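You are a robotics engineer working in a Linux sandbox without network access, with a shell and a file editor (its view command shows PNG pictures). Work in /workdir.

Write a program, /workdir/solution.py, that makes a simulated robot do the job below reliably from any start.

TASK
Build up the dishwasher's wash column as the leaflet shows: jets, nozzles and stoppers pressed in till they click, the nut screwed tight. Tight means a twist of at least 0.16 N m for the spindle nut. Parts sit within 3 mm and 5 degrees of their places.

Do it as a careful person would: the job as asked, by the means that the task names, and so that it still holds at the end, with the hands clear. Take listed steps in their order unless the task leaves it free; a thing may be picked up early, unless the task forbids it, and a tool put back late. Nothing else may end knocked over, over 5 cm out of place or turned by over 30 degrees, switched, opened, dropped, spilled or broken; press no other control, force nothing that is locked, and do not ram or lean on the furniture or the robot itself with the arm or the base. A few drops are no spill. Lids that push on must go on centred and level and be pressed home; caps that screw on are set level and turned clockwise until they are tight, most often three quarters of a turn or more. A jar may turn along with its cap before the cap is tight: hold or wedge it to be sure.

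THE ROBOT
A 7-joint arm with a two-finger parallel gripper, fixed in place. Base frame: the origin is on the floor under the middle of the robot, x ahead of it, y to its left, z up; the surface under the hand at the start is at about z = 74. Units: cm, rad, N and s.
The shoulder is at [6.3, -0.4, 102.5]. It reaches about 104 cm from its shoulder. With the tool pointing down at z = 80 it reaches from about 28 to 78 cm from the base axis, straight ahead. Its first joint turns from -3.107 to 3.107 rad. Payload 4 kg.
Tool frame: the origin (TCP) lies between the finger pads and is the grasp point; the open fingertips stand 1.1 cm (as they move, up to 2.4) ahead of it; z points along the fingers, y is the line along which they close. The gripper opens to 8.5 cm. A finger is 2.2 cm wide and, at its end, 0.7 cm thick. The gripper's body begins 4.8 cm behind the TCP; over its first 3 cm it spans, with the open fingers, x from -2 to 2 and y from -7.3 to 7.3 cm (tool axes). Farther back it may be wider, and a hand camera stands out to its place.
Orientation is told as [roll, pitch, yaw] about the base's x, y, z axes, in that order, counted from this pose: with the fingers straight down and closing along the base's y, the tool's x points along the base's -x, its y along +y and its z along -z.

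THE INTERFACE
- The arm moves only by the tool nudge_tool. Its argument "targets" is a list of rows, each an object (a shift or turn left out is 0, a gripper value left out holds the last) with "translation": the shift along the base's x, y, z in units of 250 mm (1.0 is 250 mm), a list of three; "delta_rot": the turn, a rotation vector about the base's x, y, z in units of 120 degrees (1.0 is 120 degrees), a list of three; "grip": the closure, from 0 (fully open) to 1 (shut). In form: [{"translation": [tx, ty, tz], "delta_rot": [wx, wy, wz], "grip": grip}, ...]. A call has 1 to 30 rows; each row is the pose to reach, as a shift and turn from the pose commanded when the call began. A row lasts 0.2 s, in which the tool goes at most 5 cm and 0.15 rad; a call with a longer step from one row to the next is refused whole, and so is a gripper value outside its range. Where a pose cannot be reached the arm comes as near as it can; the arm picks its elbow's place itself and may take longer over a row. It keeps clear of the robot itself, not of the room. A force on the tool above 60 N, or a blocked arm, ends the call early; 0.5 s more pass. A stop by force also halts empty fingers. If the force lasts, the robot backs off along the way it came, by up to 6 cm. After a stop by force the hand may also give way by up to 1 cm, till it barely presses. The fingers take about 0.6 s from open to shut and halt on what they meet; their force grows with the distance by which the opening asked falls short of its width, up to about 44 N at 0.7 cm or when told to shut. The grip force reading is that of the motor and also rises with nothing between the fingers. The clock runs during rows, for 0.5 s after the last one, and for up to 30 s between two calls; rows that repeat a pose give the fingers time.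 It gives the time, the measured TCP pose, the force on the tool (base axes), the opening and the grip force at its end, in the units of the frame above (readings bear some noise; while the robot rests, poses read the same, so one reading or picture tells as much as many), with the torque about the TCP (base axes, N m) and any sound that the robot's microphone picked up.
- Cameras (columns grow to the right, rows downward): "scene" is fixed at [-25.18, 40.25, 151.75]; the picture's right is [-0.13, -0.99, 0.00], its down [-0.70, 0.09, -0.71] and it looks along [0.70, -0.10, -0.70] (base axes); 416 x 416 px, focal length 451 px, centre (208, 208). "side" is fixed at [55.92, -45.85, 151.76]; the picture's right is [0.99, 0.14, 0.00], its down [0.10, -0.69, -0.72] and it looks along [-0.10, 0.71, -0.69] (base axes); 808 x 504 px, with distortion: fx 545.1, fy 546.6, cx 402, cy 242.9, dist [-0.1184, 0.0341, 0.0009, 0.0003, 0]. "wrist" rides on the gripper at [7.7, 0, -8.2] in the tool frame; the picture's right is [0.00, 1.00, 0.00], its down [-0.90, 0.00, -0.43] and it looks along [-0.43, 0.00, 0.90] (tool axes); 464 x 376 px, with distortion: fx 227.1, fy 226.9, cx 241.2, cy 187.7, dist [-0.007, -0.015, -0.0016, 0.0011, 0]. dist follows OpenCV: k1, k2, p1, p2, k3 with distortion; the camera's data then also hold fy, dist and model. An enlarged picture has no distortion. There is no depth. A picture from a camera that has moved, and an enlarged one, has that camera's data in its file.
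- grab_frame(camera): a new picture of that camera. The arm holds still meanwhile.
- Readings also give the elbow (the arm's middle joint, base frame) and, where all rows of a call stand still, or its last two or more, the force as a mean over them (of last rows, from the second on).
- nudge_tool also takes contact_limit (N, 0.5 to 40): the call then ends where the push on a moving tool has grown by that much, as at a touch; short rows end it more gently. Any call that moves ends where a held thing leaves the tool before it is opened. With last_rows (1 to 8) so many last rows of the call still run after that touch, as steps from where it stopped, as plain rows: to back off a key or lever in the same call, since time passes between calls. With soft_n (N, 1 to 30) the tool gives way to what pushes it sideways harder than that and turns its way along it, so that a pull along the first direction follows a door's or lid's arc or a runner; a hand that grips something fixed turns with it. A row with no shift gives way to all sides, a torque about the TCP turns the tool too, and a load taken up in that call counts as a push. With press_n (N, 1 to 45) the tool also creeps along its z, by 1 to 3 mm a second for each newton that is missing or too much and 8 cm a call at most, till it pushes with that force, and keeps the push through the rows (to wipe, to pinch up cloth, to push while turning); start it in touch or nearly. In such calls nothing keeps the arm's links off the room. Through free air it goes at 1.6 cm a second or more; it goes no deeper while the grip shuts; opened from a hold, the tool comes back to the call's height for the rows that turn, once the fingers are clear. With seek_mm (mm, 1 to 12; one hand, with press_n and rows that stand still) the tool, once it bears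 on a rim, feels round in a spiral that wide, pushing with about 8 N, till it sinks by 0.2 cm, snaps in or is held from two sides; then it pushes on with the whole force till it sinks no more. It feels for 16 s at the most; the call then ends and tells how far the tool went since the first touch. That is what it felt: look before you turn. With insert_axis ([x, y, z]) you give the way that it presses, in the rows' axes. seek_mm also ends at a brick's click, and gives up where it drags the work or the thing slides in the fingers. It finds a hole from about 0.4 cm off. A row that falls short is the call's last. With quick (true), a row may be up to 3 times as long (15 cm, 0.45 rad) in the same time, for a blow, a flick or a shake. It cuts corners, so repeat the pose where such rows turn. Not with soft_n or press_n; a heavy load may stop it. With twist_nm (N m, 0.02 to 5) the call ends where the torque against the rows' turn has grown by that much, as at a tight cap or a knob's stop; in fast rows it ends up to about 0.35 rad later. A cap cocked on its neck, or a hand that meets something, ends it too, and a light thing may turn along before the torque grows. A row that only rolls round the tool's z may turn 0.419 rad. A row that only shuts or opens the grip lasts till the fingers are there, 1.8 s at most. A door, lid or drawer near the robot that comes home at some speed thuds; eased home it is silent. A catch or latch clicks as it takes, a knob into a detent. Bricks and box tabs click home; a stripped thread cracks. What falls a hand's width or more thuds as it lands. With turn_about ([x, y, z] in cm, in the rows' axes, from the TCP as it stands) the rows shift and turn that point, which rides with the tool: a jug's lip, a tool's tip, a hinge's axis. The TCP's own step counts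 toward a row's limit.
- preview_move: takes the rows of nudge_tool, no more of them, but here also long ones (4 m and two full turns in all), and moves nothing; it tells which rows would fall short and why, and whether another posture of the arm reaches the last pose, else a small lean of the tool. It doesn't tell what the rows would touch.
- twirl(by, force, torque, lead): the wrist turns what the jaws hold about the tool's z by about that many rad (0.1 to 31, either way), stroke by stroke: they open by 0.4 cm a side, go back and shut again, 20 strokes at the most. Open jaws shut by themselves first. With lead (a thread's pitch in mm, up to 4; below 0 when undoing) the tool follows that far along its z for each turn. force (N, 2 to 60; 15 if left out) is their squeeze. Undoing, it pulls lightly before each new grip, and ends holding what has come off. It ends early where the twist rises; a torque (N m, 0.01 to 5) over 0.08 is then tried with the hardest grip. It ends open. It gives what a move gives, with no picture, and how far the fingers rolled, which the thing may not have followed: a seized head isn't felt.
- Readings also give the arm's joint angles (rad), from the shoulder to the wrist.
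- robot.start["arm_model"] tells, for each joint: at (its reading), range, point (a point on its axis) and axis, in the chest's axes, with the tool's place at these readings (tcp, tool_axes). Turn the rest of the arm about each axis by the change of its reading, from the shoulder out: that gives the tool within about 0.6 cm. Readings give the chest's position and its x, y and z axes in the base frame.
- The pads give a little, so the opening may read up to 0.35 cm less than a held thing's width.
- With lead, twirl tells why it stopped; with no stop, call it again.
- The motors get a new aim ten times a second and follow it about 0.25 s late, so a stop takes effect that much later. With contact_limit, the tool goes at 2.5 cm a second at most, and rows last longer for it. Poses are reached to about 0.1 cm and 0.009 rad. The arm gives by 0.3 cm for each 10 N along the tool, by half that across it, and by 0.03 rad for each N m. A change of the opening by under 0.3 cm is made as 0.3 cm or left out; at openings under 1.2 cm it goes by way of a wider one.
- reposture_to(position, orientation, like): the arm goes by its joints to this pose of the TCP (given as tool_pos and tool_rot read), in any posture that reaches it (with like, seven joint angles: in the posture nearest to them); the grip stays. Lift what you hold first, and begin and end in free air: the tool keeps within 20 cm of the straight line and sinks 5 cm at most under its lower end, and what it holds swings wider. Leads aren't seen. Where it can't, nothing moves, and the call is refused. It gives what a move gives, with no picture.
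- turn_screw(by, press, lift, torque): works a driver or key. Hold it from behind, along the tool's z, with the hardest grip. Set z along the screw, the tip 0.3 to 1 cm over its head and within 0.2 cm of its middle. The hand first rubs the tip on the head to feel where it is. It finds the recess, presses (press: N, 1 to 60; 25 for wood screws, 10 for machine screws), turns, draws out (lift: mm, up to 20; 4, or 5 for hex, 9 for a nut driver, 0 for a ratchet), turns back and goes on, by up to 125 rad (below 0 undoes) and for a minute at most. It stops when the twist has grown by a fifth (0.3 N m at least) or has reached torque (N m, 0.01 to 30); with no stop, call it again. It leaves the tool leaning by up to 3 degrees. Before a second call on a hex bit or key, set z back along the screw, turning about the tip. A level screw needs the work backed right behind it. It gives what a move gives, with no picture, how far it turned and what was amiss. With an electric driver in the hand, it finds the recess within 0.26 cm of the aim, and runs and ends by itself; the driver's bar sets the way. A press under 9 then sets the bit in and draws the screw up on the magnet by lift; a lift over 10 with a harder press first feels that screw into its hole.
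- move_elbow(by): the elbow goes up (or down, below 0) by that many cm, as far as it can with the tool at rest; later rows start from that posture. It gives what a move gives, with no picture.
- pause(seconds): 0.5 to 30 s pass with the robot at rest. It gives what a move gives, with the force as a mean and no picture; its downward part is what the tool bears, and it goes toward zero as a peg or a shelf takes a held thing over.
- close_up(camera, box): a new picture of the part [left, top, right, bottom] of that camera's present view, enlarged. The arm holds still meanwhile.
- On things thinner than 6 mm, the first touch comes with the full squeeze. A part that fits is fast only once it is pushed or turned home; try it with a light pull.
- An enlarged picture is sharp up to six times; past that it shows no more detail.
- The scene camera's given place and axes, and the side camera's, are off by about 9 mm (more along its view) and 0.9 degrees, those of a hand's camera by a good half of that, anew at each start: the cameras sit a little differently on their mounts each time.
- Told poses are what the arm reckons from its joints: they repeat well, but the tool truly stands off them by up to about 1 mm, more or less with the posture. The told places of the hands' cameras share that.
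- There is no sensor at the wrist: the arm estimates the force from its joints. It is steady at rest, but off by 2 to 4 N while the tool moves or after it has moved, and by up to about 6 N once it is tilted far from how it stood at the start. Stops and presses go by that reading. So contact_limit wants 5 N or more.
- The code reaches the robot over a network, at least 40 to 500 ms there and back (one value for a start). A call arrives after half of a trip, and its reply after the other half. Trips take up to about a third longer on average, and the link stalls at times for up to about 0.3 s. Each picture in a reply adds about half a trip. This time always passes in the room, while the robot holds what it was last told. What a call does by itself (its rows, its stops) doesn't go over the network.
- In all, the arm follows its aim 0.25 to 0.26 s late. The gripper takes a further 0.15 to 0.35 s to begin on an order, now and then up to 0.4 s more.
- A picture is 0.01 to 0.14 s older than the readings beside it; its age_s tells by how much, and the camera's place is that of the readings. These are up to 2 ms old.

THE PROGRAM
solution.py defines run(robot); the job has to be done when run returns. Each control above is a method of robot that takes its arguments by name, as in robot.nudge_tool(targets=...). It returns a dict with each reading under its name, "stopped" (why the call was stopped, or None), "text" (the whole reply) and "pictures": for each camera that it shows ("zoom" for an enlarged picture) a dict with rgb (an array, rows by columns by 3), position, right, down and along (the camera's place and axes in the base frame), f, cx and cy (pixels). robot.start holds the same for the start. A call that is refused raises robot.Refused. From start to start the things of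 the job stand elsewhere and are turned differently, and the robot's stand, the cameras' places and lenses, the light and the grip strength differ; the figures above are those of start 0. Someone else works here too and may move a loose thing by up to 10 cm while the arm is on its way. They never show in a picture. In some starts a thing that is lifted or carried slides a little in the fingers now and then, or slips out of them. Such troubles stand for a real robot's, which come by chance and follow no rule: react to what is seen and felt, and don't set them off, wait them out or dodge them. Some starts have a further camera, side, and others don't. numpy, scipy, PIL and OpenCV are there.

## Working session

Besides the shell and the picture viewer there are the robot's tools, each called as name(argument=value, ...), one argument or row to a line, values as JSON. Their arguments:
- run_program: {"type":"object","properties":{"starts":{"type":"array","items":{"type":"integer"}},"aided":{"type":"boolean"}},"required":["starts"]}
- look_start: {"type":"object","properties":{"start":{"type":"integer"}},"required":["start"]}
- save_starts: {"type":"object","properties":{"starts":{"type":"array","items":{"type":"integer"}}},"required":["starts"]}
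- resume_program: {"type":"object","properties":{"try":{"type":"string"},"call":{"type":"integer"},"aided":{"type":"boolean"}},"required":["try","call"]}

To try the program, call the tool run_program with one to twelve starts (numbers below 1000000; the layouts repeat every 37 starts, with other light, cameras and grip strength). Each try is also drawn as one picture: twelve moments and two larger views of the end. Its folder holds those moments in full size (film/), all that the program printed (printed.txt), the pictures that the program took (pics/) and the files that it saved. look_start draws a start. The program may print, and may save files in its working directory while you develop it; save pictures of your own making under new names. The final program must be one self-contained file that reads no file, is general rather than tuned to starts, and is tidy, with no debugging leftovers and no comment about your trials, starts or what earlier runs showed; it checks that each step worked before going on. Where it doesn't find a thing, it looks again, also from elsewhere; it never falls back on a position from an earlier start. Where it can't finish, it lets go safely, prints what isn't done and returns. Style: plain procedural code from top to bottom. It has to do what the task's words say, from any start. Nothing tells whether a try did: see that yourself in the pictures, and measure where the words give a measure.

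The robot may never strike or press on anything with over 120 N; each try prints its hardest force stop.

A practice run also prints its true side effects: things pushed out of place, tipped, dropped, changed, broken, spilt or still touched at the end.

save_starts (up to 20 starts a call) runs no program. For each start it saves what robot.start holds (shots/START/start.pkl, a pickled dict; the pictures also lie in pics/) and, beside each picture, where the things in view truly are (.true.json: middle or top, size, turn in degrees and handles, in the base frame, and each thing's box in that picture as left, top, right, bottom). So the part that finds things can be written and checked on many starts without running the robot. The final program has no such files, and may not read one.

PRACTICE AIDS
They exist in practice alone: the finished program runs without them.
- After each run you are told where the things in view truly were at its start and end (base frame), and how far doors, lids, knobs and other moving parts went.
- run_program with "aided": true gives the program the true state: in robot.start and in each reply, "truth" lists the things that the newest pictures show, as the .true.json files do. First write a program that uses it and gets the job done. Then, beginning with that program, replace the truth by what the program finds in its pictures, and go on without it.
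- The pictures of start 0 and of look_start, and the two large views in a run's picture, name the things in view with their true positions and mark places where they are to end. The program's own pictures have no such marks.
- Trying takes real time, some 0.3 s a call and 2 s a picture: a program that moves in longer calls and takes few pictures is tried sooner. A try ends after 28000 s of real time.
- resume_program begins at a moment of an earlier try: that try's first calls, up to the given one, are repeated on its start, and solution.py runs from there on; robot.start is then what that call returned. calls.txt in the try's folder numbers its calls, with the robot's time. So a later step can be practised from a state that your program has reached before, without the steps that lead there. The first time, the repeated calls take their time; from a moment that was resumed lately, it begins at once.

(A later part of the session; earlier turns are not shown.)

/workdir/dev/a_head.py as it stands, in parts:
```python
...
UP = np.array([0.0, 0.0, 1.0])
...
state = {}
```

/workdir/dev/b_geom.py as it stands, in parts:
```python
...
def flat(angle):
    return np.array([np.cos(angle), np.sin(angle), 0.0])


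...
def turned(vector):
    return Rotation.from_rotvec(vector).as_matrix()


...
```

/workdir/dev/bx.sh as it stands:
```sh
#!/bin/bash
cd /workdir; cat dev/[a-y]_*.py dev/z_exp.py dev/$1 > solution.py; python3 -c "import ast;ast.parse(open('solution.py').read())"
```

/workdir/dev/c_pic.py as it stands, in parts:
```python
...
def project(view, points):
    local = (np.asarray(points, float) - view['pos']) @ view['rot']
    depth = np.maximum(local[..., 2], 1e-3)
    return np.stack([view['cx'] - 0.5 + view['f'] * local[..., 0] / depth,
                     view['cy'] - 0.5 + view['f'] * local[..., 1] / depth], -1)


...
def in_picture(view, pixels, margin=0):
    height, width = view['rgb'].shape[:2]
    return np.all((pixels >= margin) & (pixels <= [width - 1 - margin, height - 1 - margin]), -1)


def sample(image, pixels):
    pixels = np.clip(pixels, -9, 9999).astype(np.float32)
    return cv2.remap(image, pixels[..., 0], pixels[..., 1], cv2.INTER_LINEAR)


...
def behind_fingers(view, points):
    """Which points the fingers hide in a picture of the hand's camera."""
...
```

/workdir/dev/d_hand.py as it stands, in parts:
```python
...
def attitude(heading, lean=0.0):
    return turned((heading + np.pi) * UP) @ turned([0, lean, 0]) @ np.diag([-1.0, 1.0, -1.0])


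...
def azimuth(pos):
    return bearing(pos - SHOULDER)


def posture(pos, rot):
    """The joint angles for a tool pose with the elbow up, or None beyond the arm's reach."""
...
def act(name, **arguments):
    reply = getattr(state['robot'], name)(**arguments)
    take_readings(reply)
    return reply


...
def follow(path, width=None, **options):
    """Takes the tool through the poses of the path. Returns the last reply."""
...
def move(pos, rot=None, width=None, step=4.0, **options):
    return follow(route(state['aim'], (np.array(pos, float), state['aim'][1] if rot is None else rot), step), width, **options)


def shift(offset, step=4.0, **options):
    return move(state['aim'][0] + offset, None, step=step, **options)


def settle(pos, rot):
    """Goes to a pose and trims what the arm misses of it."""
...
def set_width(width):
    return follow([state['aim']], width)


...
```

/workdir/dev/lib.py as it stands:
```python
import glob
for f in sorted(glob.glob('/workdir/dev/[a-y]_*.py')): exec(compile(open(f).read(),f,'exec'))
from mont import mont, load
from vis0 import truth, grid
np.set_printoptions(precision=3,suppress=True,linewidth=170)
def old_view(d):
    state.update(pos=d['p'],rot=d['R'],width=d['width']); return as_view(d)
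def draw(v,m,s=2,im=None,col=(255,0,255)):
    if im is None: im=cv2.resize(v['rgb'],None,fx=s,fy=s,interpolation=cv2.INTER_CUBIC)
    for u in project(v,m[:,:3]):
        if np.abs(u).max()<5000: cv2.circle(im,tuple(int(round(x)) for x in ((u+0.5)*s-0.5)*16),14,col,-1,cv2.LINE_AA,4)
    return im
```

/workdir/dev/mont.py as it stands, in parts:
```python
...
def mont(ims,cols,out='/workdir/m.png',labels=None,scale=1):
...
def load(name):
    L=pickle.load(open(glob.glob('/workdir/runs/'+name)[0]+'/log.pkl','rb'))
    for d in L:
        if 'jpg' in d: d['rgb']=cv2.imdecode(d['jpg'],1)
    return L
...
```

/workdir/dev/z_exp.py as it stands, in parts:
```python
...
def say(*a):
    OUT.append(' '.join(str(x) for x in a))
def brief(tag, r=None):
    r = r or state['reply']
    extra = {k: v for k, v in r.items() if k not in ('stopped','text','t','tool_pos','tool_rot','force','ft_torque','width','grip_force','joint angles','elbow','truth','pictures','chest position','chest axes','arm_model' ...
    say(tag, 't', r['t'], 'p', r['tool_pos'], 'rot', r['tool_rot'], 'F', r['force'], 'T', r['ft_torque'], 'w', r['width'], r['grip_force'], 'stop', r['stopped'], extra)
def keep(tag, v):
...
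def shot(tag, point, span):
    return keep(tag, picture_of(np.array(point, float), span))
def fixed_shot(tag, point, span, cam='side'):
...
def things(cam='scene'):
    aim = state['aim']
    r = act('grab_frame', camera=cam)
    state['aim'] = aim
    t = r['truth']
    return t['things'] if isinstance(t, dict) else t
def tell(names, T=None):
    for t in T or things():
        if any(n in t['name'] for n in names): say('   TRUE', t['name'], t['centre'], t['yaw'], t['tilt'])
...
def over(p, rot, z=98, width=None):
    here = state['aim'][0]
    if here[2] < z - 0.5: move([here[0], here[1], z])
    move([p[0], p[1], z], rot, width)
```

View /workdir/m.png

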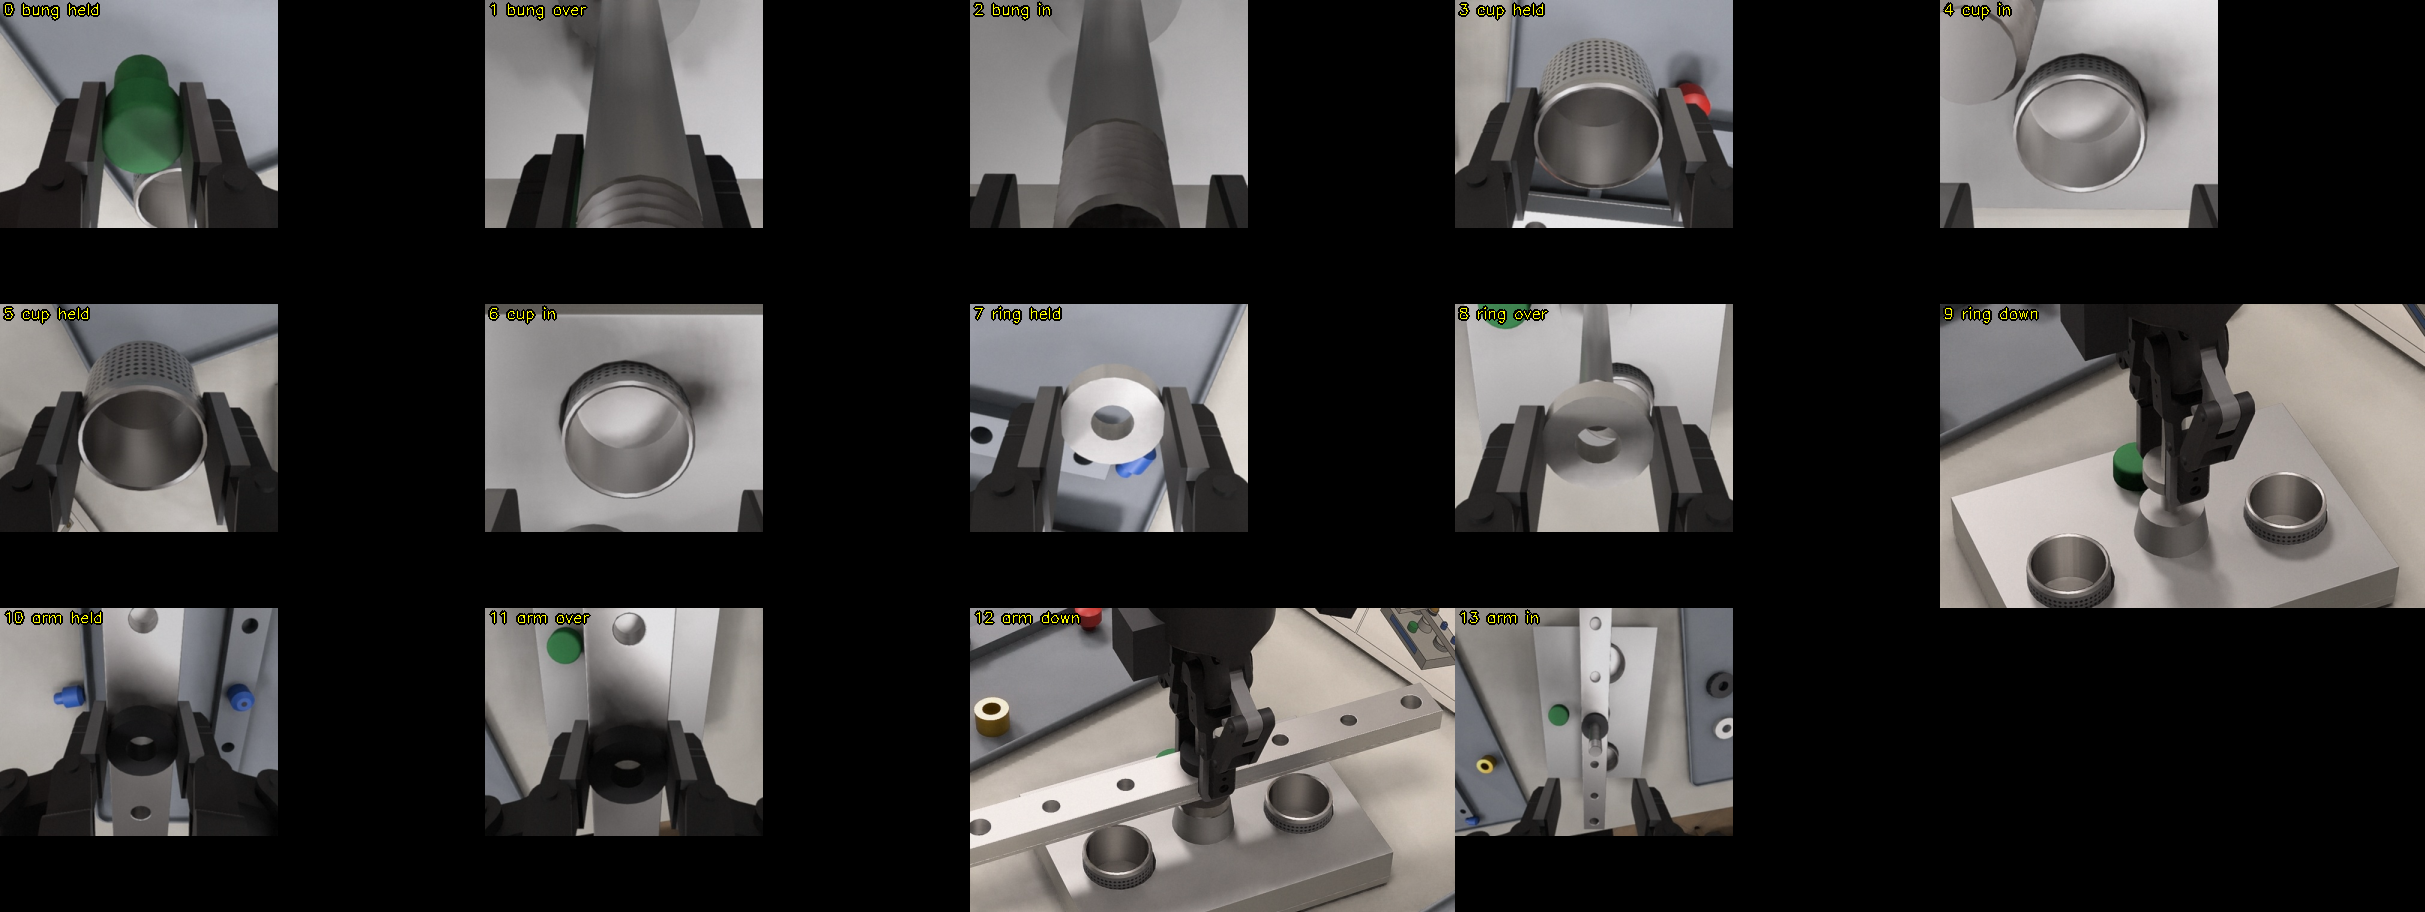

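```bash
cd /workdir; python3 - <<'EOF'
import re
s=open('dev/z_exp.py').read()
s=s.replace("""if k not in ('stopped',""","""if 'joints allow' not in k and 'stopped in' not in k and k not in ('stopped',""").replace("'stop', r['stopped'], extra","'stop', (r['stopped'] or '')[:60], extra or ''")
open('dev/z_exp.py','w').write(s)
EOF
cat > dev/p2.py <<'EOF'
def experiment(robot):
    state['camera error'] = np.array([-0.085, -0.07, -0.963, 0.003, 0.004, -0.006])
    T = things()
    by = lambda n: [t for t in T if t['name'] == n]
    cpos, cyaw = np.array([47.8, 27.4, 77.0]), np.radians(-149)
    a = by('wash arm')[0]; apos = np.r_[a['centre'][:2], 81.4]; ayaw = np.radians(a['yaw'])
    def side(p): return attitude(azimuth(np.array(p)) - np.pi / 2)
    parts = [(by('arm stopper')[1], 14.4, 0.0), (by('arm stopper')[0], -14.4, 0.15), ([t for t in by('wash jet') if t['tilt'] == 0][0], 10.0, 0.15)]
    for part, x, off in parts:
        b = np.array(part['centre']); R = side(b); top = part['foot_top_z'][1]
        seat = part['foot_top_z'][0] + 0.8
        over(b, R, width=3.5); settle(np.r_[b[:2], seat + 2.6], R); brief('grip', set_width(0))
        z0 = state['pos'][2] - seat
        shift(6 * UP); brief('lifted'); shot('held', state['pos'] - 2 * UP, 5); tell([part['name']])
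        w = apos + x * flat(ayaw) + off * flat(ayaw); R = attitude(ayaw - np.pi / 2)
        over(w, R); settle(w + (z0 + 1.2) * UP, R); brief('over hole'); shot('over', w, 5); tell([part['name']])
        for k in range(3):
            brief('insert', shift(-1.5 * UP, step=0.1, contact_limit=5 + 5 * k)); brief('  pause', act('pause', seconds=0.5)); tell([part['name'], 'wash arm'])
        say(state['reply']['text'])
        set_width(3.5); shift(4 * UP); shot('in', w, 6); tell([part['name'], 'wash arm', 'column'])
    # leaned touch tests on the block's corner
    for lean in (0, 20, 45, 70):
        p = cpos + turned(cyaw * UP) @ [7.5, -5.5, 0]
        h = cyaw - np.pi / 2
        R = attitude(h + np.pi, np.radians(lean))
        if lean == 0: over(p, R, width=0)
        say(lean, posture(p + 3 * UP, R))
        move(p + 3.4 * UP - 2.4 * (R[:, 2] * [1, 1, 0]), R)
        brief('touch %d' % lean, shift(-2.5 * UP, step=0.1, contact_limit=5)); say(state['reply']['joint angles'])
        say('   below TCP', state['pos'][2] - 77, 'sharp', 2.4 * np.cos(np.radians(lean)) + 1.1 * np.sin(np.radians(lean)))
        fixed_shot('touch', p, 25)
        shift(2 * UP)
    shift(10 * UP)
EOF
dev/bx.sh p2.py
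```

```text
(no output)
```

resume_program(
  try="005_start0",
  call=117,
  aided=true,
)

```text
start 0: the program ran to its end; ended at 292 s after 103 calls; force stops 0; side effects: none; picture: runs/006_start0/film.png
truly, at the start (base frame, cm): wash column middle [47.8, 27.4, 81.1], turned -149.0 degrees; filter cup middle [43.0, 50.9, 76.1], turned -135.0 degrees; filter cup middle [68.7, 26.2, 76.1], turned 156.0 degrees; drain bung middle [72.8, 19.1, 76.2], turned -45.0 degrees; slip ring middle [25.4, 33.2, 74.8], turned -45.0 degrees; slip ring middle [55.4, 9.6, 74.8], turned 82.0 degrees; spacer bush middle [31.7, 37.2, 75.2], turned 13.0 degrees; wash arm middle [24.4, 51.3, 76.5], turned 45.0 degrees; rinse arm middle [78.0, 14.7, 76.2], turned -142.0 degrees; wash jet middle [12.6, 46.7, 74.8], turned 125.0 degrees; wash jet middle [19.1, 35.5, 75.2], turned 27.0 degrees; wash jet middle [27.6, 44.6, 75.7], turned -45.0 degrees; wash jet middle [18.4, 52.6, 74.8], turned -125.0 degrees; arm stopper middle [36.3, 49.1, 75.4], turned 53.0 degrees; arm stopper middle [38.2, 55.2, 75.6], turned -45.0 degrees; rinse nozzle middle [63.4, 0.0, 75.1], turned 143.0 degrees
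truly, at the end (base frame, cm): wash column middle [47.8, 27.4, 81.1], turned -149.0 degrees; filter cup middle [43.0, 23.1, 76.5], turned -69.0 degrees; filter cup middle [53.7, 29.5, 76.5], turned -107.0 degrees; drain bung middle [45.4, 31.4, 76.6], turned -31.0 degrees; slip ring middle [47.7, 27.4, 79.4], turned 18.0 degrees; slip ring middle [55.4, 9.6, 74.8], turned 82.0 degrees; spacer bush middle [31.7, 37.2, 75.2], turned 13.0 degrees; wash arm middle [47.7, 27.4, 81.1], turned 31.0 degrees; rinse arm middle [78.0, 14.7, 76.2], turned -142.0 degrees; wash jet middle [12.6, 46.7, 74.8], turned 125.0 degrees; wash jet middle [19.1, 35.5, 75.2], turned 27.0 degrees; wash jet middle [56.3, 32.6, 81.7], turned -79.0 degrees; wash jet middle [18.4, 52.6, 74.8], turned -124.0 degrees; arm stopper middle [35.4, 19.9, 81.8], turned 22.0 degrees; arm stopper middle [60.1, 35.0, 81.8], turned -70.0 degrees; rinse nozzle middle [63.4, 0.0, 75.1], turned 143.0 degrees
```

```bash
cd /workdir; d=$(ls -t runs | head -1); cat runs/$d/out.txt; python3 dev/mont.py $d "range(0,13)" 5 0.6
```

```text
grip t 166.5 p [38.13, 55.21, 77.99] rot [-0.002, 0.004, 2.611] F [0.0, -1.9, 0.4] T [0.32, 0.02, 0.04] w 1.99 43.8 stop  {'mean force': [0.15, -1.71, 0.4]}
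lifted t 167.6 p [38.2, 55.18, 84.01] rot [-0.002, 0.005, 2.611] F [1.1, -1.0, -0.9] T [0.07, 0.07, 0.01] w 1.99 44.6 stop  
   TRUE arm stopper [36.3, 49.1, 75.4] 53.0 0
   TRUE arm stopper [38.2, 55.2, 81.6] -45.0 0
over hole t 176.4 p [59.97, 34.85, 85.26] rot [-0.005, 0.003, 2.11] F [0.7, -0.2, 0.3] T [0.0, 0.07, 0.02] w 1.99 43.8 stop  
   TRUE arm stopper [36.3, 49.1, 75.4] 53.0 0
   TRUE arm stopper [60.0, 34.8, 82.9] -73.0 0
insert t 181.1 p [60.02, 34.79, 84.16] rot [-0.002, 0.0, 2.11] F [0.7, 0.1, 2.5] T [0.02, 0.1, 0.08] w 1.99 43.5 stop stopped in row 16: the force on the tool changed by as much  
  pause t 182.3 p [60.02, 34.79, 84.16] rot [-0.002, 0.0, 2.11] F [0.7, 0.0, 2.4] T [0.03, 0.08, 0.08] w 1.99 43.6 stop  {'mean force': [0.66, 0.05, 2.34]}
   TRUE wash arm [47.8, 27.4, 81.2] 31.0 3
   TRUE arm stopper [36.3, 49.1, 75.4] 53.0 0
   TRUE arm stopper [60.0, 34.7, 81.8] -73.0 0
insert t 185.4 p [60.02, 34.78, 84.14] rot [-0.002, 0.0, 2.11] F [-0.5, -1.3, 3.2] T [0.1, -0.1, 0.08] w 1.99 43.6 stop stopped in row 10: the force on the tool changed by as much  
  pause t 186.6 p [60.02, 34.79, 84.14] rot [-0.002, 0.0, 2.11] F [-0.5, -1.2, 3.3] T [0.08, -0.1, 0.09] w 1.99 44.0 stop  {'mean force': [-0.49, -1.2, 3.3]}
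   TRUE wash arm [47.8, 27.4, 81.1] 31.0 3
   TRUE arm stopper [36.3, 49.1, 75.4] 53.0 0
   TRUE arm stopper [60.0, 34.7, 81.8] -73.0 0
insert t 190.6 p [60.03, 34.86, 84.12] rot [0.005, 0.002, 2.108] F [-0.4, -0.5, 4.9] T [-0.01, -0.03, -0.1] w 1.99 44.0 stop stopped in row 15: the force on the tool changed by as much  
  pause t 191.8 p [60.04, 34.83, 84.12] rot [0.003, 0.002, 2.108] F [1.0, 0.3, 5.0] T [-0.04, 0.05, -0.09] w 1.99 43.7 stop  {'mean force': [0.49, -0.05, 4.97]}
   TRUE wash arm [47.8, 27.4, 81.1] 31.0 3
   TRUE arm stopper [36.3, 49.1, 75.4] 53.0 0
   TRUE arm stopper [60.0, 34.8, 81.8] -73.0 1
t: 191.8
tool_pos: [60.04, 34.83, 84.12]
tool_rot: [0.003, 0.002, 2.108]
force: [1.0, 0.3, 5.0]
mean force: [0.49, -0.05, 4.97]
ft_torque: [-0.04, 0.05, -0.09]
width: 1.99
grip_force: 43.7
joint angles: [0.859, 1.056, 0.768, 0.967, -0.668, 1.335, -1.264]
elbow: [30.62, 27.4, 122.78]
chest position: [-0.0, 0.01, 102.48]
chest axes: [[1.0, 0.0, 0.0001], [0.0, 1.0, 0.0], [-0.0001, 0.0, 1.0]]
   TRUE wash column [47.8, 27.4, 81.1] -149.0 0
   TRUE wash arm [47.8, 27.4, 81.1] 31.0 0
   TRUE arm stopper [36.3, 49.1, 75.4] 53.0 0
   TRUE arm stopper [60.4, 35.0, 82.1] -70.0 29
grip t 201.5 p [36.27, 49.07, 77.8] rot [0.004, 0.0, 2.59] F [0.5, 0.2, -0.4] T [-0.08, -0.06, 0.0] w 1.99 43.5 stop  {'mean force': [-0.07, 0.08, -0.54]}
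lifted t 202.5 p [36.3, 49.04, 83.88] rot [0.005, 0.002, 2.588] F [-0.7, -0.6, -0.9] T [0.05, -0.22, -0.17] w 1.99 43.6 stop  
   TRUE arm stopper [36.3, 49.0, 81.5] 52.0 0
   TRUE arm stopper [60.4, 35.0, 82.1] -70.0 29
over hole t 209.4 p [35.48, 20.09, 85.24] rot [0.002, 0.0, 2.112] F [0.7, -0.9, -0.7] T [0.05, 0.02, -0.02] w 1.99 43.5 stop  
   TRUE arm stopper [35.5, 20.1, 82.9] 25.0 0
   TRUE arm stopper [60.4, 35.0, 82.1] -70.0 29
insert t 213.6 p [35.51, 20.11, 84.15] rot [0.002, 0.0, 2.112] F [1.1, -0.2, 2.0] T [-0.05, 0.09, 0.07] w 1.99 43.7 stop stopped in row 14: the force on the tool changed by as much  
  pause t 214.8 p [35.51, 20.11, 84.15] rot [0.002, 0.0, 2.112] F [0.8, -0.1, 1.9] T [-0.07, 0.09, 0.07] w 1.99 44.0 stop  {'mean force': [0.97, -0.17, 2.04]}
   TRUE wash arm [47.8, 27.4, 81.1] 31.0 3
   TRUE arm stopper [35.5, 20.1, 81.8] 25.0 0
   TRUE arm stopper [60.1, 34.9, 82.5] -71.0 3
insert t 217.4 p [35.52, 20.11, 84.11] rot [0.002, 0.0, 2.112] F [0.2, -0.9, 2.9] T [0.07, 0.04, -0.05] w 1.99 43.2 stop stopped in row 8: the force on the tool changed by as much a 
  pause t 218.6 p [35.52, 20.11, 84.11] rot [0.002, 0.0, 2.112] F [0.4, -0.9, 3.0] T [0.05, 0.05, -0.03] w 1.99 44.2 stop  {'mean force': [0.25, -1.03, 2.88]}
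   TRUE wash arm [47.8, 27.4, 81.1] 31.0 3
   TRUE arm stopper [35.5, 20.1, 81.8] 25.0 0
   TRUE arm stopper [60.1, 34.9, 82.6] -71.0 3
insert t 221.4 p [35.54, 20.1, 84.1] rot [0.002, 0.0, 2.112] F [0.4, -1.2, 4.6] T [0.08, 0.03, -0.07] w 1.99 44.1 stop stopped in row 9: the force on the tool changed by as much a 
  pause t 222.6 p [35.54, 20.1, 84.1] rot [0.002, 0.0, 2.112] F [0.3, -1.2, 4.3] T [0.09, 0.01, -0.07] w 1.99 43.7 stop  {'mean force': [0.3, -1.34, 4.37]}
   TRUE wash arm [47.8, 27.4, 81.1] 31.0 3
   TRUE arm stopper [35.5, 20.1, 81.8] 25.0 0
   TRUE arm stopper [60.1, 34.9, 82.6] -70.0 3
t: 222.6
tool_pos: [35.54, 20.1, 84.1]
tool_rot: [0.002, 0.0, 2.112]
force: [0.3, -1.2, 4.3]
mean force: [0.3, -1.34, 4.37]
ft_torque: [0.09, 0.01, -0.07]
width: 1.99
grip_force: 43.7
joint angles: [1.183, 0.525, 0.813, 2.115, -0.576, 0.735, -1.023]
elbow: [14.8, 19.69, 138.59]
chest position: [-0.0, 0.01, 102.48]
chest axes: [[1.0, 0.0, 0.0001], [0.0, 1.0, 0.0], [-0.0001, 0.0, 1.0]]
   TRUE wash column [47.8, 27.4, 81.1] -149.0 0
   TRUE wash arm [47.8, 27.4, 81.1] 32.0 0
   TRUE arm stopper [35.4, 19.8, 81.8] 23.0 0
   TRUE arm stopper [60.1, 35.0, 81.8] -70.0 0
grip t 234.6 p [27.6, 44.65, 77.96] rot [-0.003, 0.002, 2.693] F [0.2, -0.1, 0.8] T [-0.02, -0.13, 0.02] w 1.6 43.3 stop  {'mean force': [-0.02, -0.52, 0.68]}
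lifted t 235.7 p [27.63, 44.61, 83.98] rot [-0.005, 0.004, 2.693] F [2.3, -0.4, -1.3] T [0.05, 0.19, -0.05] w 1.6 43.5 stop  
   TRUE wash jet [12.6, 46.7, 74.8] 125.0 90
   TRUE wash jet [19.1, 35.5, 75.2] 27.0 90
   TRUE wash jet [27.6, 44.6, 81.7] -46.0 2
   TRUE wash jet [18.4, 52.6, 74.8] -124.0 90
over hole t 243.9 p [56.41, 32.65, 85.2] rot [0.004, 0.0, 2.117] F [1.5, -0.4, 0.3] T [-0.02, 0.08, 0.0] w 1.6 44.0 stop  
   TRUE wash jet [12.6, 46.7, 74.8] 125.0 90
   TRUE wash jet [19.1, 35.5, 75.2] 27.0 90
   TRUE wash jet [56.4, 32.6, 83.0] -79.0 2
   TRUE wash jet [18.4, 52.6, 74.8] -124.0 90
insert t 248.4 p [56.43, 32.66, 83.68] rot [0.006, 0.0, 2.117] F [0.0, -0.8, -0.1] T [0.06, -0.04, 0.0] w 1.6 43.7 stop  
  pause t 249.6 p [56.44, 32.67, 83.7] rot [0.006, 0.0, 2.117] F [-0.2, -0.9, -0.3] T [0.06, -0.03, 0.01] w 1.6 43.6 stop  {'mean force': [-0.07, -0.87, -0.23]}
   TRUE wash arm [47.8, 27.4, 81.1] 31.0 2
   TRUE wash jet [12.6, 46.7, 74.8] 125.0 90
   TRUE wash jet [19.1, 35.5, 75.2] 27.0 90
   TRUE wash jet [56.4, 32.6, 81.5] -79.0 2
   TRUE wash jet [18.4, 52.6, 74.8] -124.0 90
insert t 252.4 p [56.38, 32.68, 83.64] rot [-0.007, -0.002, 2.117] F [0.7, -0.1, 2.3] T [-0.02, 0.12, -0.04] w 1.6 43.5 stop stopped in row 9: the force on the tool changed by as much a 
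  pause t 253.6 p [56.38, 32.67, 83.63] rot [-0.007, -0.002, 2.117] F [1.1, 0.0, 2.4] T [-0.01, 0.12, -0.04] w 1.6 44.2 stop  {'mean force': [1.02, 0.06, 2.33]}
   TRUE wash arm [47.8, 27.4, 81.1] 31.0 3
   TRUE wash jet [12.6, 46.7, 74.8] 125.0 90
   TRUE wash jet [19.1, 35.5, 75.2] 27.0 90
   TRUE wash jet [56.4, 32.7, 81.4] -79.0 2
   TRUE wash jet [18.4, 52.6, 74.8] -124.0 90
insert t 257.1 p [56.36, 32.66, 83.49] rot [0.002, -0.007, 2.117] F [1.1, 0.3, 2.8] T [-0.08, 0.06, -0.03] w 1.6 44.2 stop stopped in row 13: the force on the tool changed by as much  {'heard': 'snap'}
  pause t 258.3 p [56.39, 32.63, 83.48] rot [0.003, -0.007, 2.115] F [-0.9, 0.1, 3.3] T [-0.14, 0.03, -0.07] w 1.6 43.5 stop  {'mean force': [-0.41, 0.17, 3.11]}
   TRUE wash arm [47.8, 27.4, 81.1] 31.0 3
   TRUE wash jet [12.6, 46.7, 74.8] 125.0 90
   TRUE wash jet [19.1, 35.5, 75.2] 27.0 90
   TRUE wash jet [56.3, 32.6, 81.3] -79.0 2
   TRUE wash jet [18.4, 52.6, 74.8] -124.0 90
t: 258.3
tool_pos: [56.39, 32.63, 83.48]
tool_rot: [0.003, -0.007, 2.115]
force: [-0.9, 0.1, 3.3]
mean force: [-0.41, 0.17, 3.11]
ft_torque: [-0.14, 0.03, -0.07]
width: 1.6
grip_force: 43.5
joint angles: [0.913, 0.965, 0.745, 1.203, -0.646, 1.21, -1.19]
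elbow: [27.92, 27.1, 126.1]
chest position: [-0.0, 0.01, 102.48]
chest axes: [[1.0, 0.0, 0.0001], [0.0, 1.0, 0.0], [-0.0001, 0.0, 1.0]]
   TRUE wash column [47.8, 27.4, 81.1] -149.0 0
   TRUE wash arm [47.7, 27.4, 81.1] 31.0 0
   TRUE wash jet [12.6, 46.7, 74.8] 125.0 90
   TRUE wash jet [19.1, 35.5, 75.2] 27.0 90
   TRUE wash jet [56.3, 32.6, 81.7] -79.0 0
   TRUE wash jet [18.4, 52.6, 74.8] -124.0 90
0 [ 0.71  0.63  0.    1.89 -0.    0.62 -1.74]
touch 0 t 270.0 p [38.6, 28.3, 79.39] rot [-0.002, 0.007, 2.108] F [1.1, -1.3, 0.9] T [0.11, 0.07, 0.12] w 0.0 33.5 stop stopped in row 13: the force on the tool changed by as much  
[1.182, 0.73, 0.7, 1.909, -0.67, 0.75, -1.133]
   below TCP 2.3900000000000006 sharp 2.4
20 [ 0.94  0.71  0.    1.79  0.44  0.83 -2.31]
touch 20 t 275.5 p [38.09, 28.93, 79.63] rot [0.002, 0.346, 2.113] F [1.4, 1.4, 0.0] T [-0.23, 0.09, -0.09] w 0.0 31.7 stop stopped in row 12: the force on the tool changed by as much  
[1.511, 0.892, 0.906, 1.81, -0.447, 0.834, -1.503]
   below TCP 2.6299999999999955 sharp 2.6314844475444157
45 [ 1.15  0.93  0.    1.61  0.67  1.21 -2.62]
touch 45 t 281.6 p [37.68, 29.75, 79.46] rot [0.004, 0.785, 2.115] F [1.9, 0.2, 0.3] T [0.08, 0.14, -0.1] w 0.0 33.9 stop stopped in row 14: the force on the tool changed by as much  
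[1.724, 1.206, 1.04, 1.592, -0.267, 1.089, -1.813]
   below TCP 2.4599999999999937 sharp 2.4748737341529163
70 [ 1.25  1.21  0.    1.37  0.79  1.6  -2.73]
touch 70 t 289.0 p [37.37, 30.2, 78.83] rot [-0.014, 1.224, 2.101] F [2.7, 0.0, 2.3] T [0.37, 0.17, -0.27] w 0.0 31.2 stop stopped in row 20: the force on the tool changed by as much  
[1.784, 1.525, 1.086, 1.325, -0.124, 1.389, -1.998]
   below TCP 1.8299999999999983 sharp 1.8545102268461044
```

```bash
cd /workdir; cat > dev/p3.py <<'EOF'
def experiment(robot):
    state['camera error'] = np.array([-0.085, -0.07, -0.963, 0.003, 0.004, -0.006])
    T = things()
    by = lambda n: [t for t in T if t['name'] == n]
    apos = np.array([47.77, 27.42, 81.4]); ayaw = np.radians(31.4)
    def side(p): return attitude(azimuth(np.array(p)) - np.pi / 2)
    parts = [(by('arm stopper')[1], 14.4), ([t for t in by('wash jet') if t['tilt'] == 0][0], 5.2), (by('arm stopper')[0], -14.4)]
    for n, (part, x) in enumerate(parts):
        b = np.array(part['centre']); R = side(b)
        seat = part['foot_top_z'][0] + 0.8
        over(b, R, width=3.5); settle(np.r_[b[:2], seat + 2.6], R); set_width(0)
        z0 = state['pos'][2] - seat
        shift(6 * UP); shot('held', state['pos'] - 2 * UP, 5)
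        w = apos + x * flat(ayaw); R = attitude(ayaw - np.pi / 2)
        over(w, R); move(w + (z0 + 3) * UP); shot('over', w, 8)
        good = []
        for off in (-0.3, -0.2, -0.1, 0, 0.1, 0.2, 0.3) if n < 2 else (-0.1, 0.0, 0.1):
            settle(w + off * flat(ayaw) + (z0 + 1.1) * UP, R)
            r = shift(-2.2 * UP, step=0.15, contact_limit=6)
            d = state['pos'] - w
            say(part['name'], 'off', off, 'along %.2f across %.2f depth %.2f' % (d @ flat(ayaw), d @ flat(ayaw + np.pi / 2), d[2] - z0), r['force'], r.get('heard'))
            good.append((d[2], off))
            move(np.r_[state['aim'][0][:2], 81.4 + z0 + 1.1], step=0.3)
        best = np.median([o for z, o in good if z < min(good)[0] + 0.2])
        settle(w + best * flat(ayaw) + (z0 + 1.1) * UP, R); shot('over', w, 6)
        brief('insert', shift(-2.2 * UP, step=0.15, contact_limit=6))
        for f in (8, 11, 14, 17, 20, 24, 28):
            r = follow([state['aim']] * 6, press_n=f); brief('press %d' % f)
            if r.get('heard'): break
        tell(['wash arm', 'column'])
        shift((0.05 * abs(x) + 0.03 * f) * UP * 0.8, step=0.15); brief('eased')
        set_width(3.5); shift(4 * UP); shot('in', w, 6); tell([part['name'], 'wash arm', 'column'])
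    shift(10 * UP)
EOF
dev/bx.sh p3.py
```

```text
(no output)
```

resume_program(
  try="005_start0",
  call=117,
  aided=true,
)

```text
start 0: the program ran to its end; ended at 391 s after 165 calls; force stops 0; side effects: none; picture: runs/007_start0/film.png
truly, at the start (base frame, cm): wash column middle [47.8, 27.4, 81.1], turned -149.0 degrees; filter cup middle [43.0, 50.9, 76.1], turned -135.0 degrees; filter cup middle [68.7, 26.2, 76.1], turned 156.0 degrees; drain bung middle [72.8, 19.1, 76.2], turned -45.0 degrees; slip ring middle [25.4, 33.2, 74.8], turned -45.0 degrees; slip ring middle [55.4, 9.6, 74.8], turned 82.0 degrees; spacer bush middle [31.7, 37.2, 75.2], turned 13.0 degrees; wash arm middle [24.4, 51.3, 76.5], turned 45.0 degrees; rinse arm middle [78.0, 14.7, 76.2], turned -142.0 degrees; wash jet middle [12.6, 46.7, 74.8], turned 125.0 degrees; wash jet middle [19.1, 35.5, 75.2], turned 27.0 degrees; wash jet middle [27.6, 44.6, 75.7], turned -45.0 degrees; wash jet middle [18.4, 52.6, 74.8], turned -125.0 degrees; arm stopper middle [36.3, 49.1, 75.4], turned 53.0 degrees; arm stopper middle [38.2, 55.2, 75.6], turned -45.0 degrees; rinse nozzle middle [63.4, 0.0, 75.1], turned 143.0 degrees
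truly, at the end (base frame, cm): wash column middle [47.8, 27.4, 81.1], turned -149.0 degrees; filter cup middle [43.0, 23.1, 76.5], turned -69.0 degrees; filter cup middle [53.7, 29.5, 76.5], turned -107.0 degrees; drain bung middle [45.4, 31.4, 76.6], turned -31.0 degrees; slip ring middle [47.8, 27.4, 79.4], turned 19.0 degrees; slip ring middle [55.4, 9.6, 74.8], turned 82.0 degrees; spacer bush middle [31.6, 37.2, 75.2], turned 13.0 degrees; wash arm middle [47.8, 27.4, 81.1], turned 31.0 degrees; rinse arm middle [78.0, 14.7, 76.2], turned -142.0 degrees; wash jet middle [12.6, 46.7, 74.8], turned 125.0 degrees; wash jet middle [19.1, 35.5, 75.2], turned 27.0 degrees; wash jet middle [52.3, 30.2, 81.8], turned -79.0 degrees; wash jet middle [18.4, 52.6, 74.8], turned -124.0 degrees; arm stopper middle [35.4, 20.0, 81.7], turned 26.0 degrees; arm stopper middle [60.2, 34.9, 81.7], turned -72.0 degrees; rinse nozzle middle [63.4, 0.0, 75.1], turned 143.0 degrees
```

```bash
cd /workdir; d=$(ls -t runs | head -1); cat runs/$d/out.txt; python3 dev/mont.py $d "range(0,12)" 4 0.7
```

```text
arm stopper off -0.3 along -0.33 across -0.02 depth 0.21 [1.0, 0.2, 2.0] None
arm stopper off -0.2 along -0.21 across -0.02 depth 0.17 [0.2, -0.4, 1.9] None
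arm stopper off -0.1 along -0.12 across 0.04 depth 0.19 [0.8, -0.3, 1.0] None
arm stopper off 0 along 0.14 across 0.03 depth -0.50 [1.5, 0.0, 2.4] None
arm stopper off 0.1 along 0.15 across -0.01 depth -0.50 [2.1, -0.1, 2.0] None
arm stopper off 0.2 along 0.20 across 0.00 depth -0.47 [-0.5, -0.1, 1.5] None
arm stopper off 0.3 along 0.17 across 0.02 depth -0.08 [-0.2, -1.1, 0.3] None
insert t 231.1 p [60.18, 35.0, 83.54] rot [-0.003, -0.002, 2.124] F [0.7, 0.3, 2.2] T [-0.05, 0.05, -0.16] w 1.99 43.9 stop stopped in row 15: the force on the tool changed by as much  
press 8 t 233.0 p [60.18, 35.01, 83.43] rot [-0.003, -0.003, 2.124] F [0.4, -1.4, 7.7] T [0.01, 0.26, -0.19] w 1.99 44.2 stop  {'mean force': [0.39, -1.03, 6.68]}
press 11 t 234.9 p [60.19, 35.0, 83.38] rot [-0.003, -0.002, 2.124] F [-1.2, -2.7, 11.1] T [0.04, 0.28, -0.16] w 1.99 43.9 stop  {'mean force': [-0.58, -2.29, 10.08]}
press 14 t 236.8 p [60.19, 35.0, 83.29] rot [-0.005, -0.002, 2.124] F [-1.9, -2.7, 13.9] T [-0.06, 0.3, -0.14] w 1.99 43.3 stop  {'mean force': [-1.39, -2.52, 12.79]}
press 17 t 238.7 p [60.2, 34.98, 83.24] rot [-0.005, -0.003, 2.124] F [-2.9, -3.4, 16.7] T [-0.05, 0.35, -0.14] w 1.99 43.7 stop  {'mean force': [-2.83, -3.21, 16.19]}
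press 20 t 240.6 p [60.19, 34.98, 83.21] rot [-0.005, -0.003, 2.124] F [-3.8, -4.2, 19.8] T [-0.01, 0.38, -0.13] w 1.99 44.1 stop  {'mean force': [-3.43, -3.91, 19.42]}
press 24 t 242.5 p [60.19, 34.93, 83.09] rot [-0.005, -0.004, 2.122] F [-5.3, -3.9, 23.2] T [-0.17, 0.4, -0.13] w 1.99 43.6 stop  {'mean force': [-5.11, -3.93, 22.55], 'heard': 'snap'}
   TRUE wash column [47.8, 27.4, 81.1] -149.0 0
   TRUE wash arm [47.8, 27.4, 81.2] 31.0 4
eased t 245.1 p [60.16, 35.01, 83.22] rot [0.0, 0.004, 2.124] F [0.9, -0.7, 10.5] T [-0.09, 0.29, -0.1] w 1.99 44.4 stop  
   TRUE wash column [47.8, 27.4, 81.1] -149.0 0
   TRUE wash arm [47.7, 27.4, 81.1] 31.0 0
   TRUE arm stopper [36.3, 49.1, 75.4] 53.0 0
   TRUE arm stopper [60.1, 34.9, 81.7] -72.0 0
wash jet off -0.3 along -0.27 across 0.08 depth 0.66 [0.8, 0.1, 0.5] None
wash jet off -0.2 along -0.24 across 0.02 depth 0.64 [1.0, -0.4, 1.6] None
wash jet off -0.1 along -0.01 across 0.02 depth 0.47 [1.3, 0.3, 0.4] None
wash jet off 0 along 0.11 across 0.05 depth 0.37 [3.3, -0.2, 2.6] None
wash jet off 0.1 along 0.19 across 0.05 depth 0.26 [2.2, 1.2, 0.5] None
wash jet off 0.2 along 0.10 across -0.01 depth 0.42 [0.9, -1.1, 1.4] None
wash jet off 0.3 along 0.23 across -0.00 depth 0.60 [0.7, -1.0, 1.1] None
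insert t 313.9 p [52.33, 30.22, 84.38] rot [0.0, -0.002, 2.124] F [1.7, 0.3, 0.1] T [0.07, 0.12, -0.04] w 1.6 43.6 stop stopped in row 8: the force on the tool changed by as much a 
press 8 t 315.8 p [52.34, 30.25, 84.25] rot [0.008, -0.003, 2.124] F [2.4, 1.4, 7.2] T [-0.24, 0.51, 0.0] w 1.6 43.9 stop  {'mean force': [2.03, 1.08, 7.16]}
press 11 t 317.7 p [52.37, 30.22, 84.13] rot [0.017, 0.0, 2.124] F [4.0, 1.8, 8.1] T [-0.53, 1.28, 0.06] w 1.6 43.7 stop  {'mean force': [2.34, 0.84, 9.28]}
press 14 t 319.6 p [52.38, 30.21, 84.12] rot [0.017, 0.0, 2.124] F [2.8, 2.0, 13.6] T [-0.58, 0.99, 0.05] w 1.6 43.8 stop  {'mean force': [2.93, 2.02, 13.27]}
press 17 t 321.5 p [52.38, 30.21, 84.1] rot [0.019, 0.0, 2.124] F [2.1, 1.6, 16.8] T [-0.64, 1.07, 0.04] w 1.6 43.4 stop  {'mean force': [2.07, 1.59, 16.48]}
press 20 t 323.5 p [52.39, 30.22, 84.07] rot [0.023, 0.0, 2.124] F [1.4, 1.3, 20.0] T [-0.69, 1.16, 0.04] w 1.6 43.7 stop  {'mean force': [1.4, 1.05, 19.53]}
press 24 t 325.4 p [52.38, 30.22, 84.02] rot [0.026, 0.0, 2.124] F [0.9, -0.1, 23.6] T [-0.76, 1.33, 0.08] w 1.6 43.7 stop  {'mean force': [0.81, 0.09, 22.91]}
press 28 t 327.2 p [52.36, 30.24, 83.94] rot [0.033, 0.0, 2.122] F [-0.7, 0.2, 27.5] T [-0.89, 1.47, 0.03] w 1.6 43.5 stop  {'mean force': [-0.26, -0.04, 27.24]}
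   TRUE wash column [47.8, 27.4, 81.1] -149.0 0
   TRUE wash arm [47.8, 27.4, 81.1] 32.0 3
eased t 329.5 p [52.37, 30.23, 83.94] rot [0.031, 0.0, 2.121] F [5.4, 2.6, 11.9] T [-0.57, 1.2, 0.09] w 1.6 43.7 stop  
   TRUE wash column [47.8, 27.4, 81.1] -149.0 0
   TRUE wash arm [47.7, 27.4, 81.1] 32.0 0
   TRUE wash jet [12.6, 46.7, 74.8] 125.0 90
   TRUE wash jet [19.1, 35.5, 75.2] 27.0 90
   TRUE wash jet [52.2, 30.1, 81.8] -78.0 0
   TRUE wash jet [18.4, 52.6, 74.8] -125.0 90
arm stopper off -0.1 along -0.07 across 0.01 depth -0.50 [1.6, -1.1, 3.0] None
arm stopper off 0.0 along -0.04 across 0.04 depth -0.49 [1.7, -0.5, 1.4] None
arm stopper off 0.1 along -0.04 across 0.01 depth -0.49 [0.1, -1.5, 2.8] None
insert t 374.1 p [35.41, 19.89, 83.49] rot [-0.002, -0.007, 2.119] F [-0.7, -0.7, 2.1] T [0.0, 0.0, -0.02] w 1.99 43.3 stop stopped in row 13: the force on the tool changed by as much  
press 8 t 376.0 p [35.45, 19.93, 83.37] rot [-0.002, -0.007, 2.119] F [-1.6, -2.7, 8.0] T [0.08, 0.12, 0.0] w 1.99 43.2 stop  {'mean force': [-1.78, -3.4, 6.63]}
press 11 t 377.9 p [35.45, 19.95, 83.27] rot [0.0, -0.009, 2.119] F [-3.2, -3.7, 11.2] T [0.09, 0.1, 0.0] w 1.99 43.5 stop  {'mean force': [-3.17, -3.65, 10.36]}
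press 14 t 379.8 p [35.45, 19.94, 83.23] rot [0.0, -0.009, 2.119] F [-4.4, -3.9, 15.2] T [0.06, 0.11, 0.05] w 1.99 43.4 stop  {'mean force': [-3.81, -3.38, 13.48]}
press 17 t 381.7 p [35.45, 19.97, 83.16] rot [0.0, -0.009, 2.119] F [-5.4, -4.3, 17.2] T [0.07, 0.04, 0.04] w 1.99 43.4 stop  {'mean force': [-4.94, -4.28, 16.45]}
press 20 t 383.6 p [35.41, 19.95, 83.11] rot [-0.002, -0.009, 2.117] F [-5.9, -5.3, 19.5] T [0.1, 0.02, 0.02] w 1.99 43.7 stop  {'mean force': [-5.82, -5.07, 18.98], 'heard': 'snap'}
   TRUE wash column [47.8, 27.4, 81.1] -149.0 0
   TRUE wash arm [47.8, 27.4, 81.2] 31.0 4
eased t 386.1 p [35.39, 19.93, 83.46] rot [0.0, -0.005, 2.119] F [-2.1, -3.7, 0.4] T [0.26, 0.01, -0.06] w 1.99 44.2 stop  
   TRUE wash column [47.8, 27.4, 81.1] -149.0 0
   TRUE wash arm [47.8, 27.4, 81.1] 31.0 0
   TRUE arm stopper [35.4, 20.0, 81.7] 26.0 0
   TRUE arm stopper [60.2, 34.9, 81.7] -72.0 0
```

View /workdir/m.png

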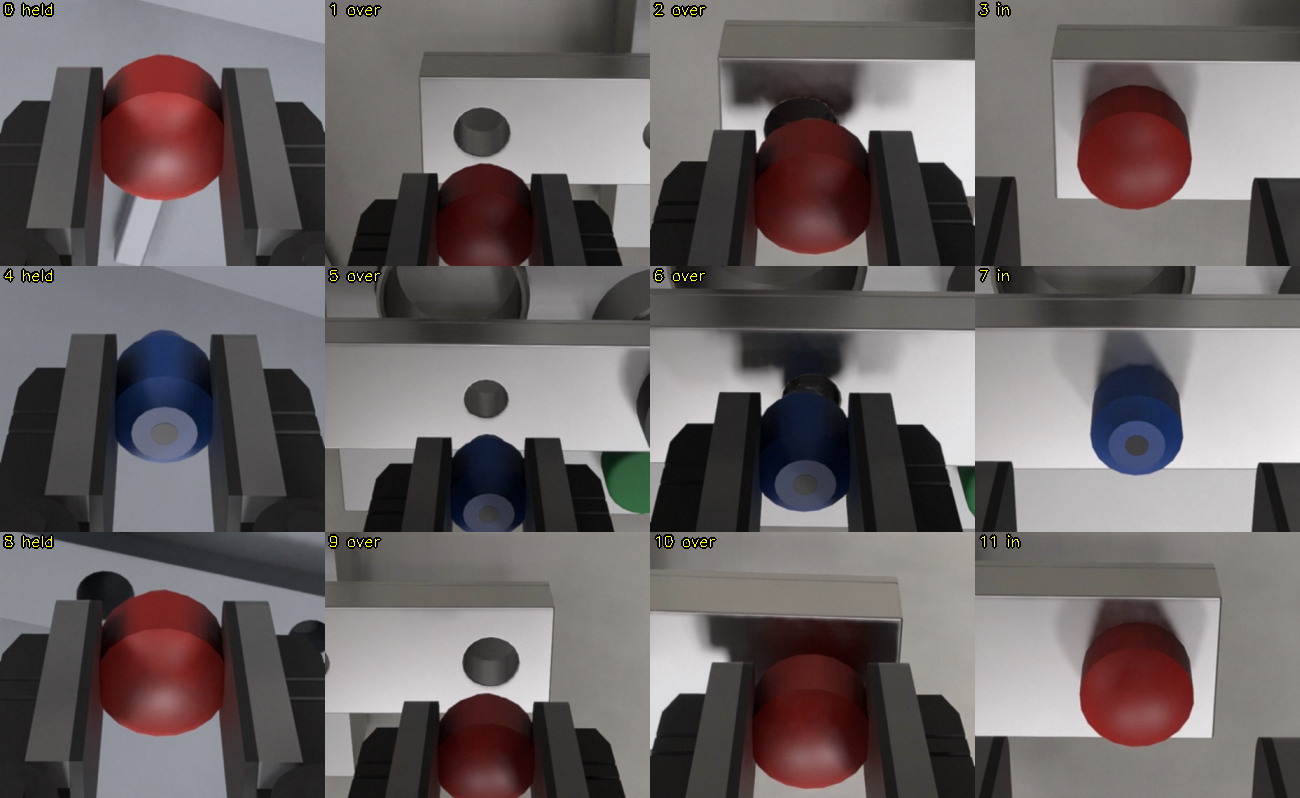

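```bash
cd /workdir; cat > dev/mos.py <<'EOF'
from lib import *
def mosaic(s, ppc=8, z=74.4, tags=('inner','outer')):
    L = load(f'004_start{s}'); e = np.load(f'/workdir/dev/err{s}.npy'); state['camera error'] = e[:6]
    c = e[6:9]; az = azimuth(c)
    A, B = np.meshgrid(np.arange(-62, 62, 1/ppc), np.arange(-36, 36, 1/ppc))
    yaw = np.round((az)/(np.pi/4))*np.pi/4
    P = np.r_[c[:2], z] - A[..., None]*flat(yaw+np.pi/2) - B[..., None]*flat(yaw)
    out = np.zeros(P.shape, np.uint8); best = np.full(P.shape[:2], 1e9)
    for d in L:
        if not any(t in d['tag'] for t in tags): continue
        v = old_view(d); uv = project(v, P)
        cost = np.linalg.norm((P - v['pos'])[..., :2], axis=-1) + 1e9*(~in_picture(v, uv, 1) | behind_fingers(v, P.reshape(-1,3)).reshape(P.shape[:2]))
        m = cost < best; out[m] = sample(v['rgb'], uv)[m]; best[m] = cost[m]
    return out
if __name__ == '__main__':
    mont([mosaic(s) for s in (0,3,4,6,12,19)], 2, labels=[0,3,4,6,12,19])
EOF
cd dev; python3 mos.py
```

```text
(no output)
```

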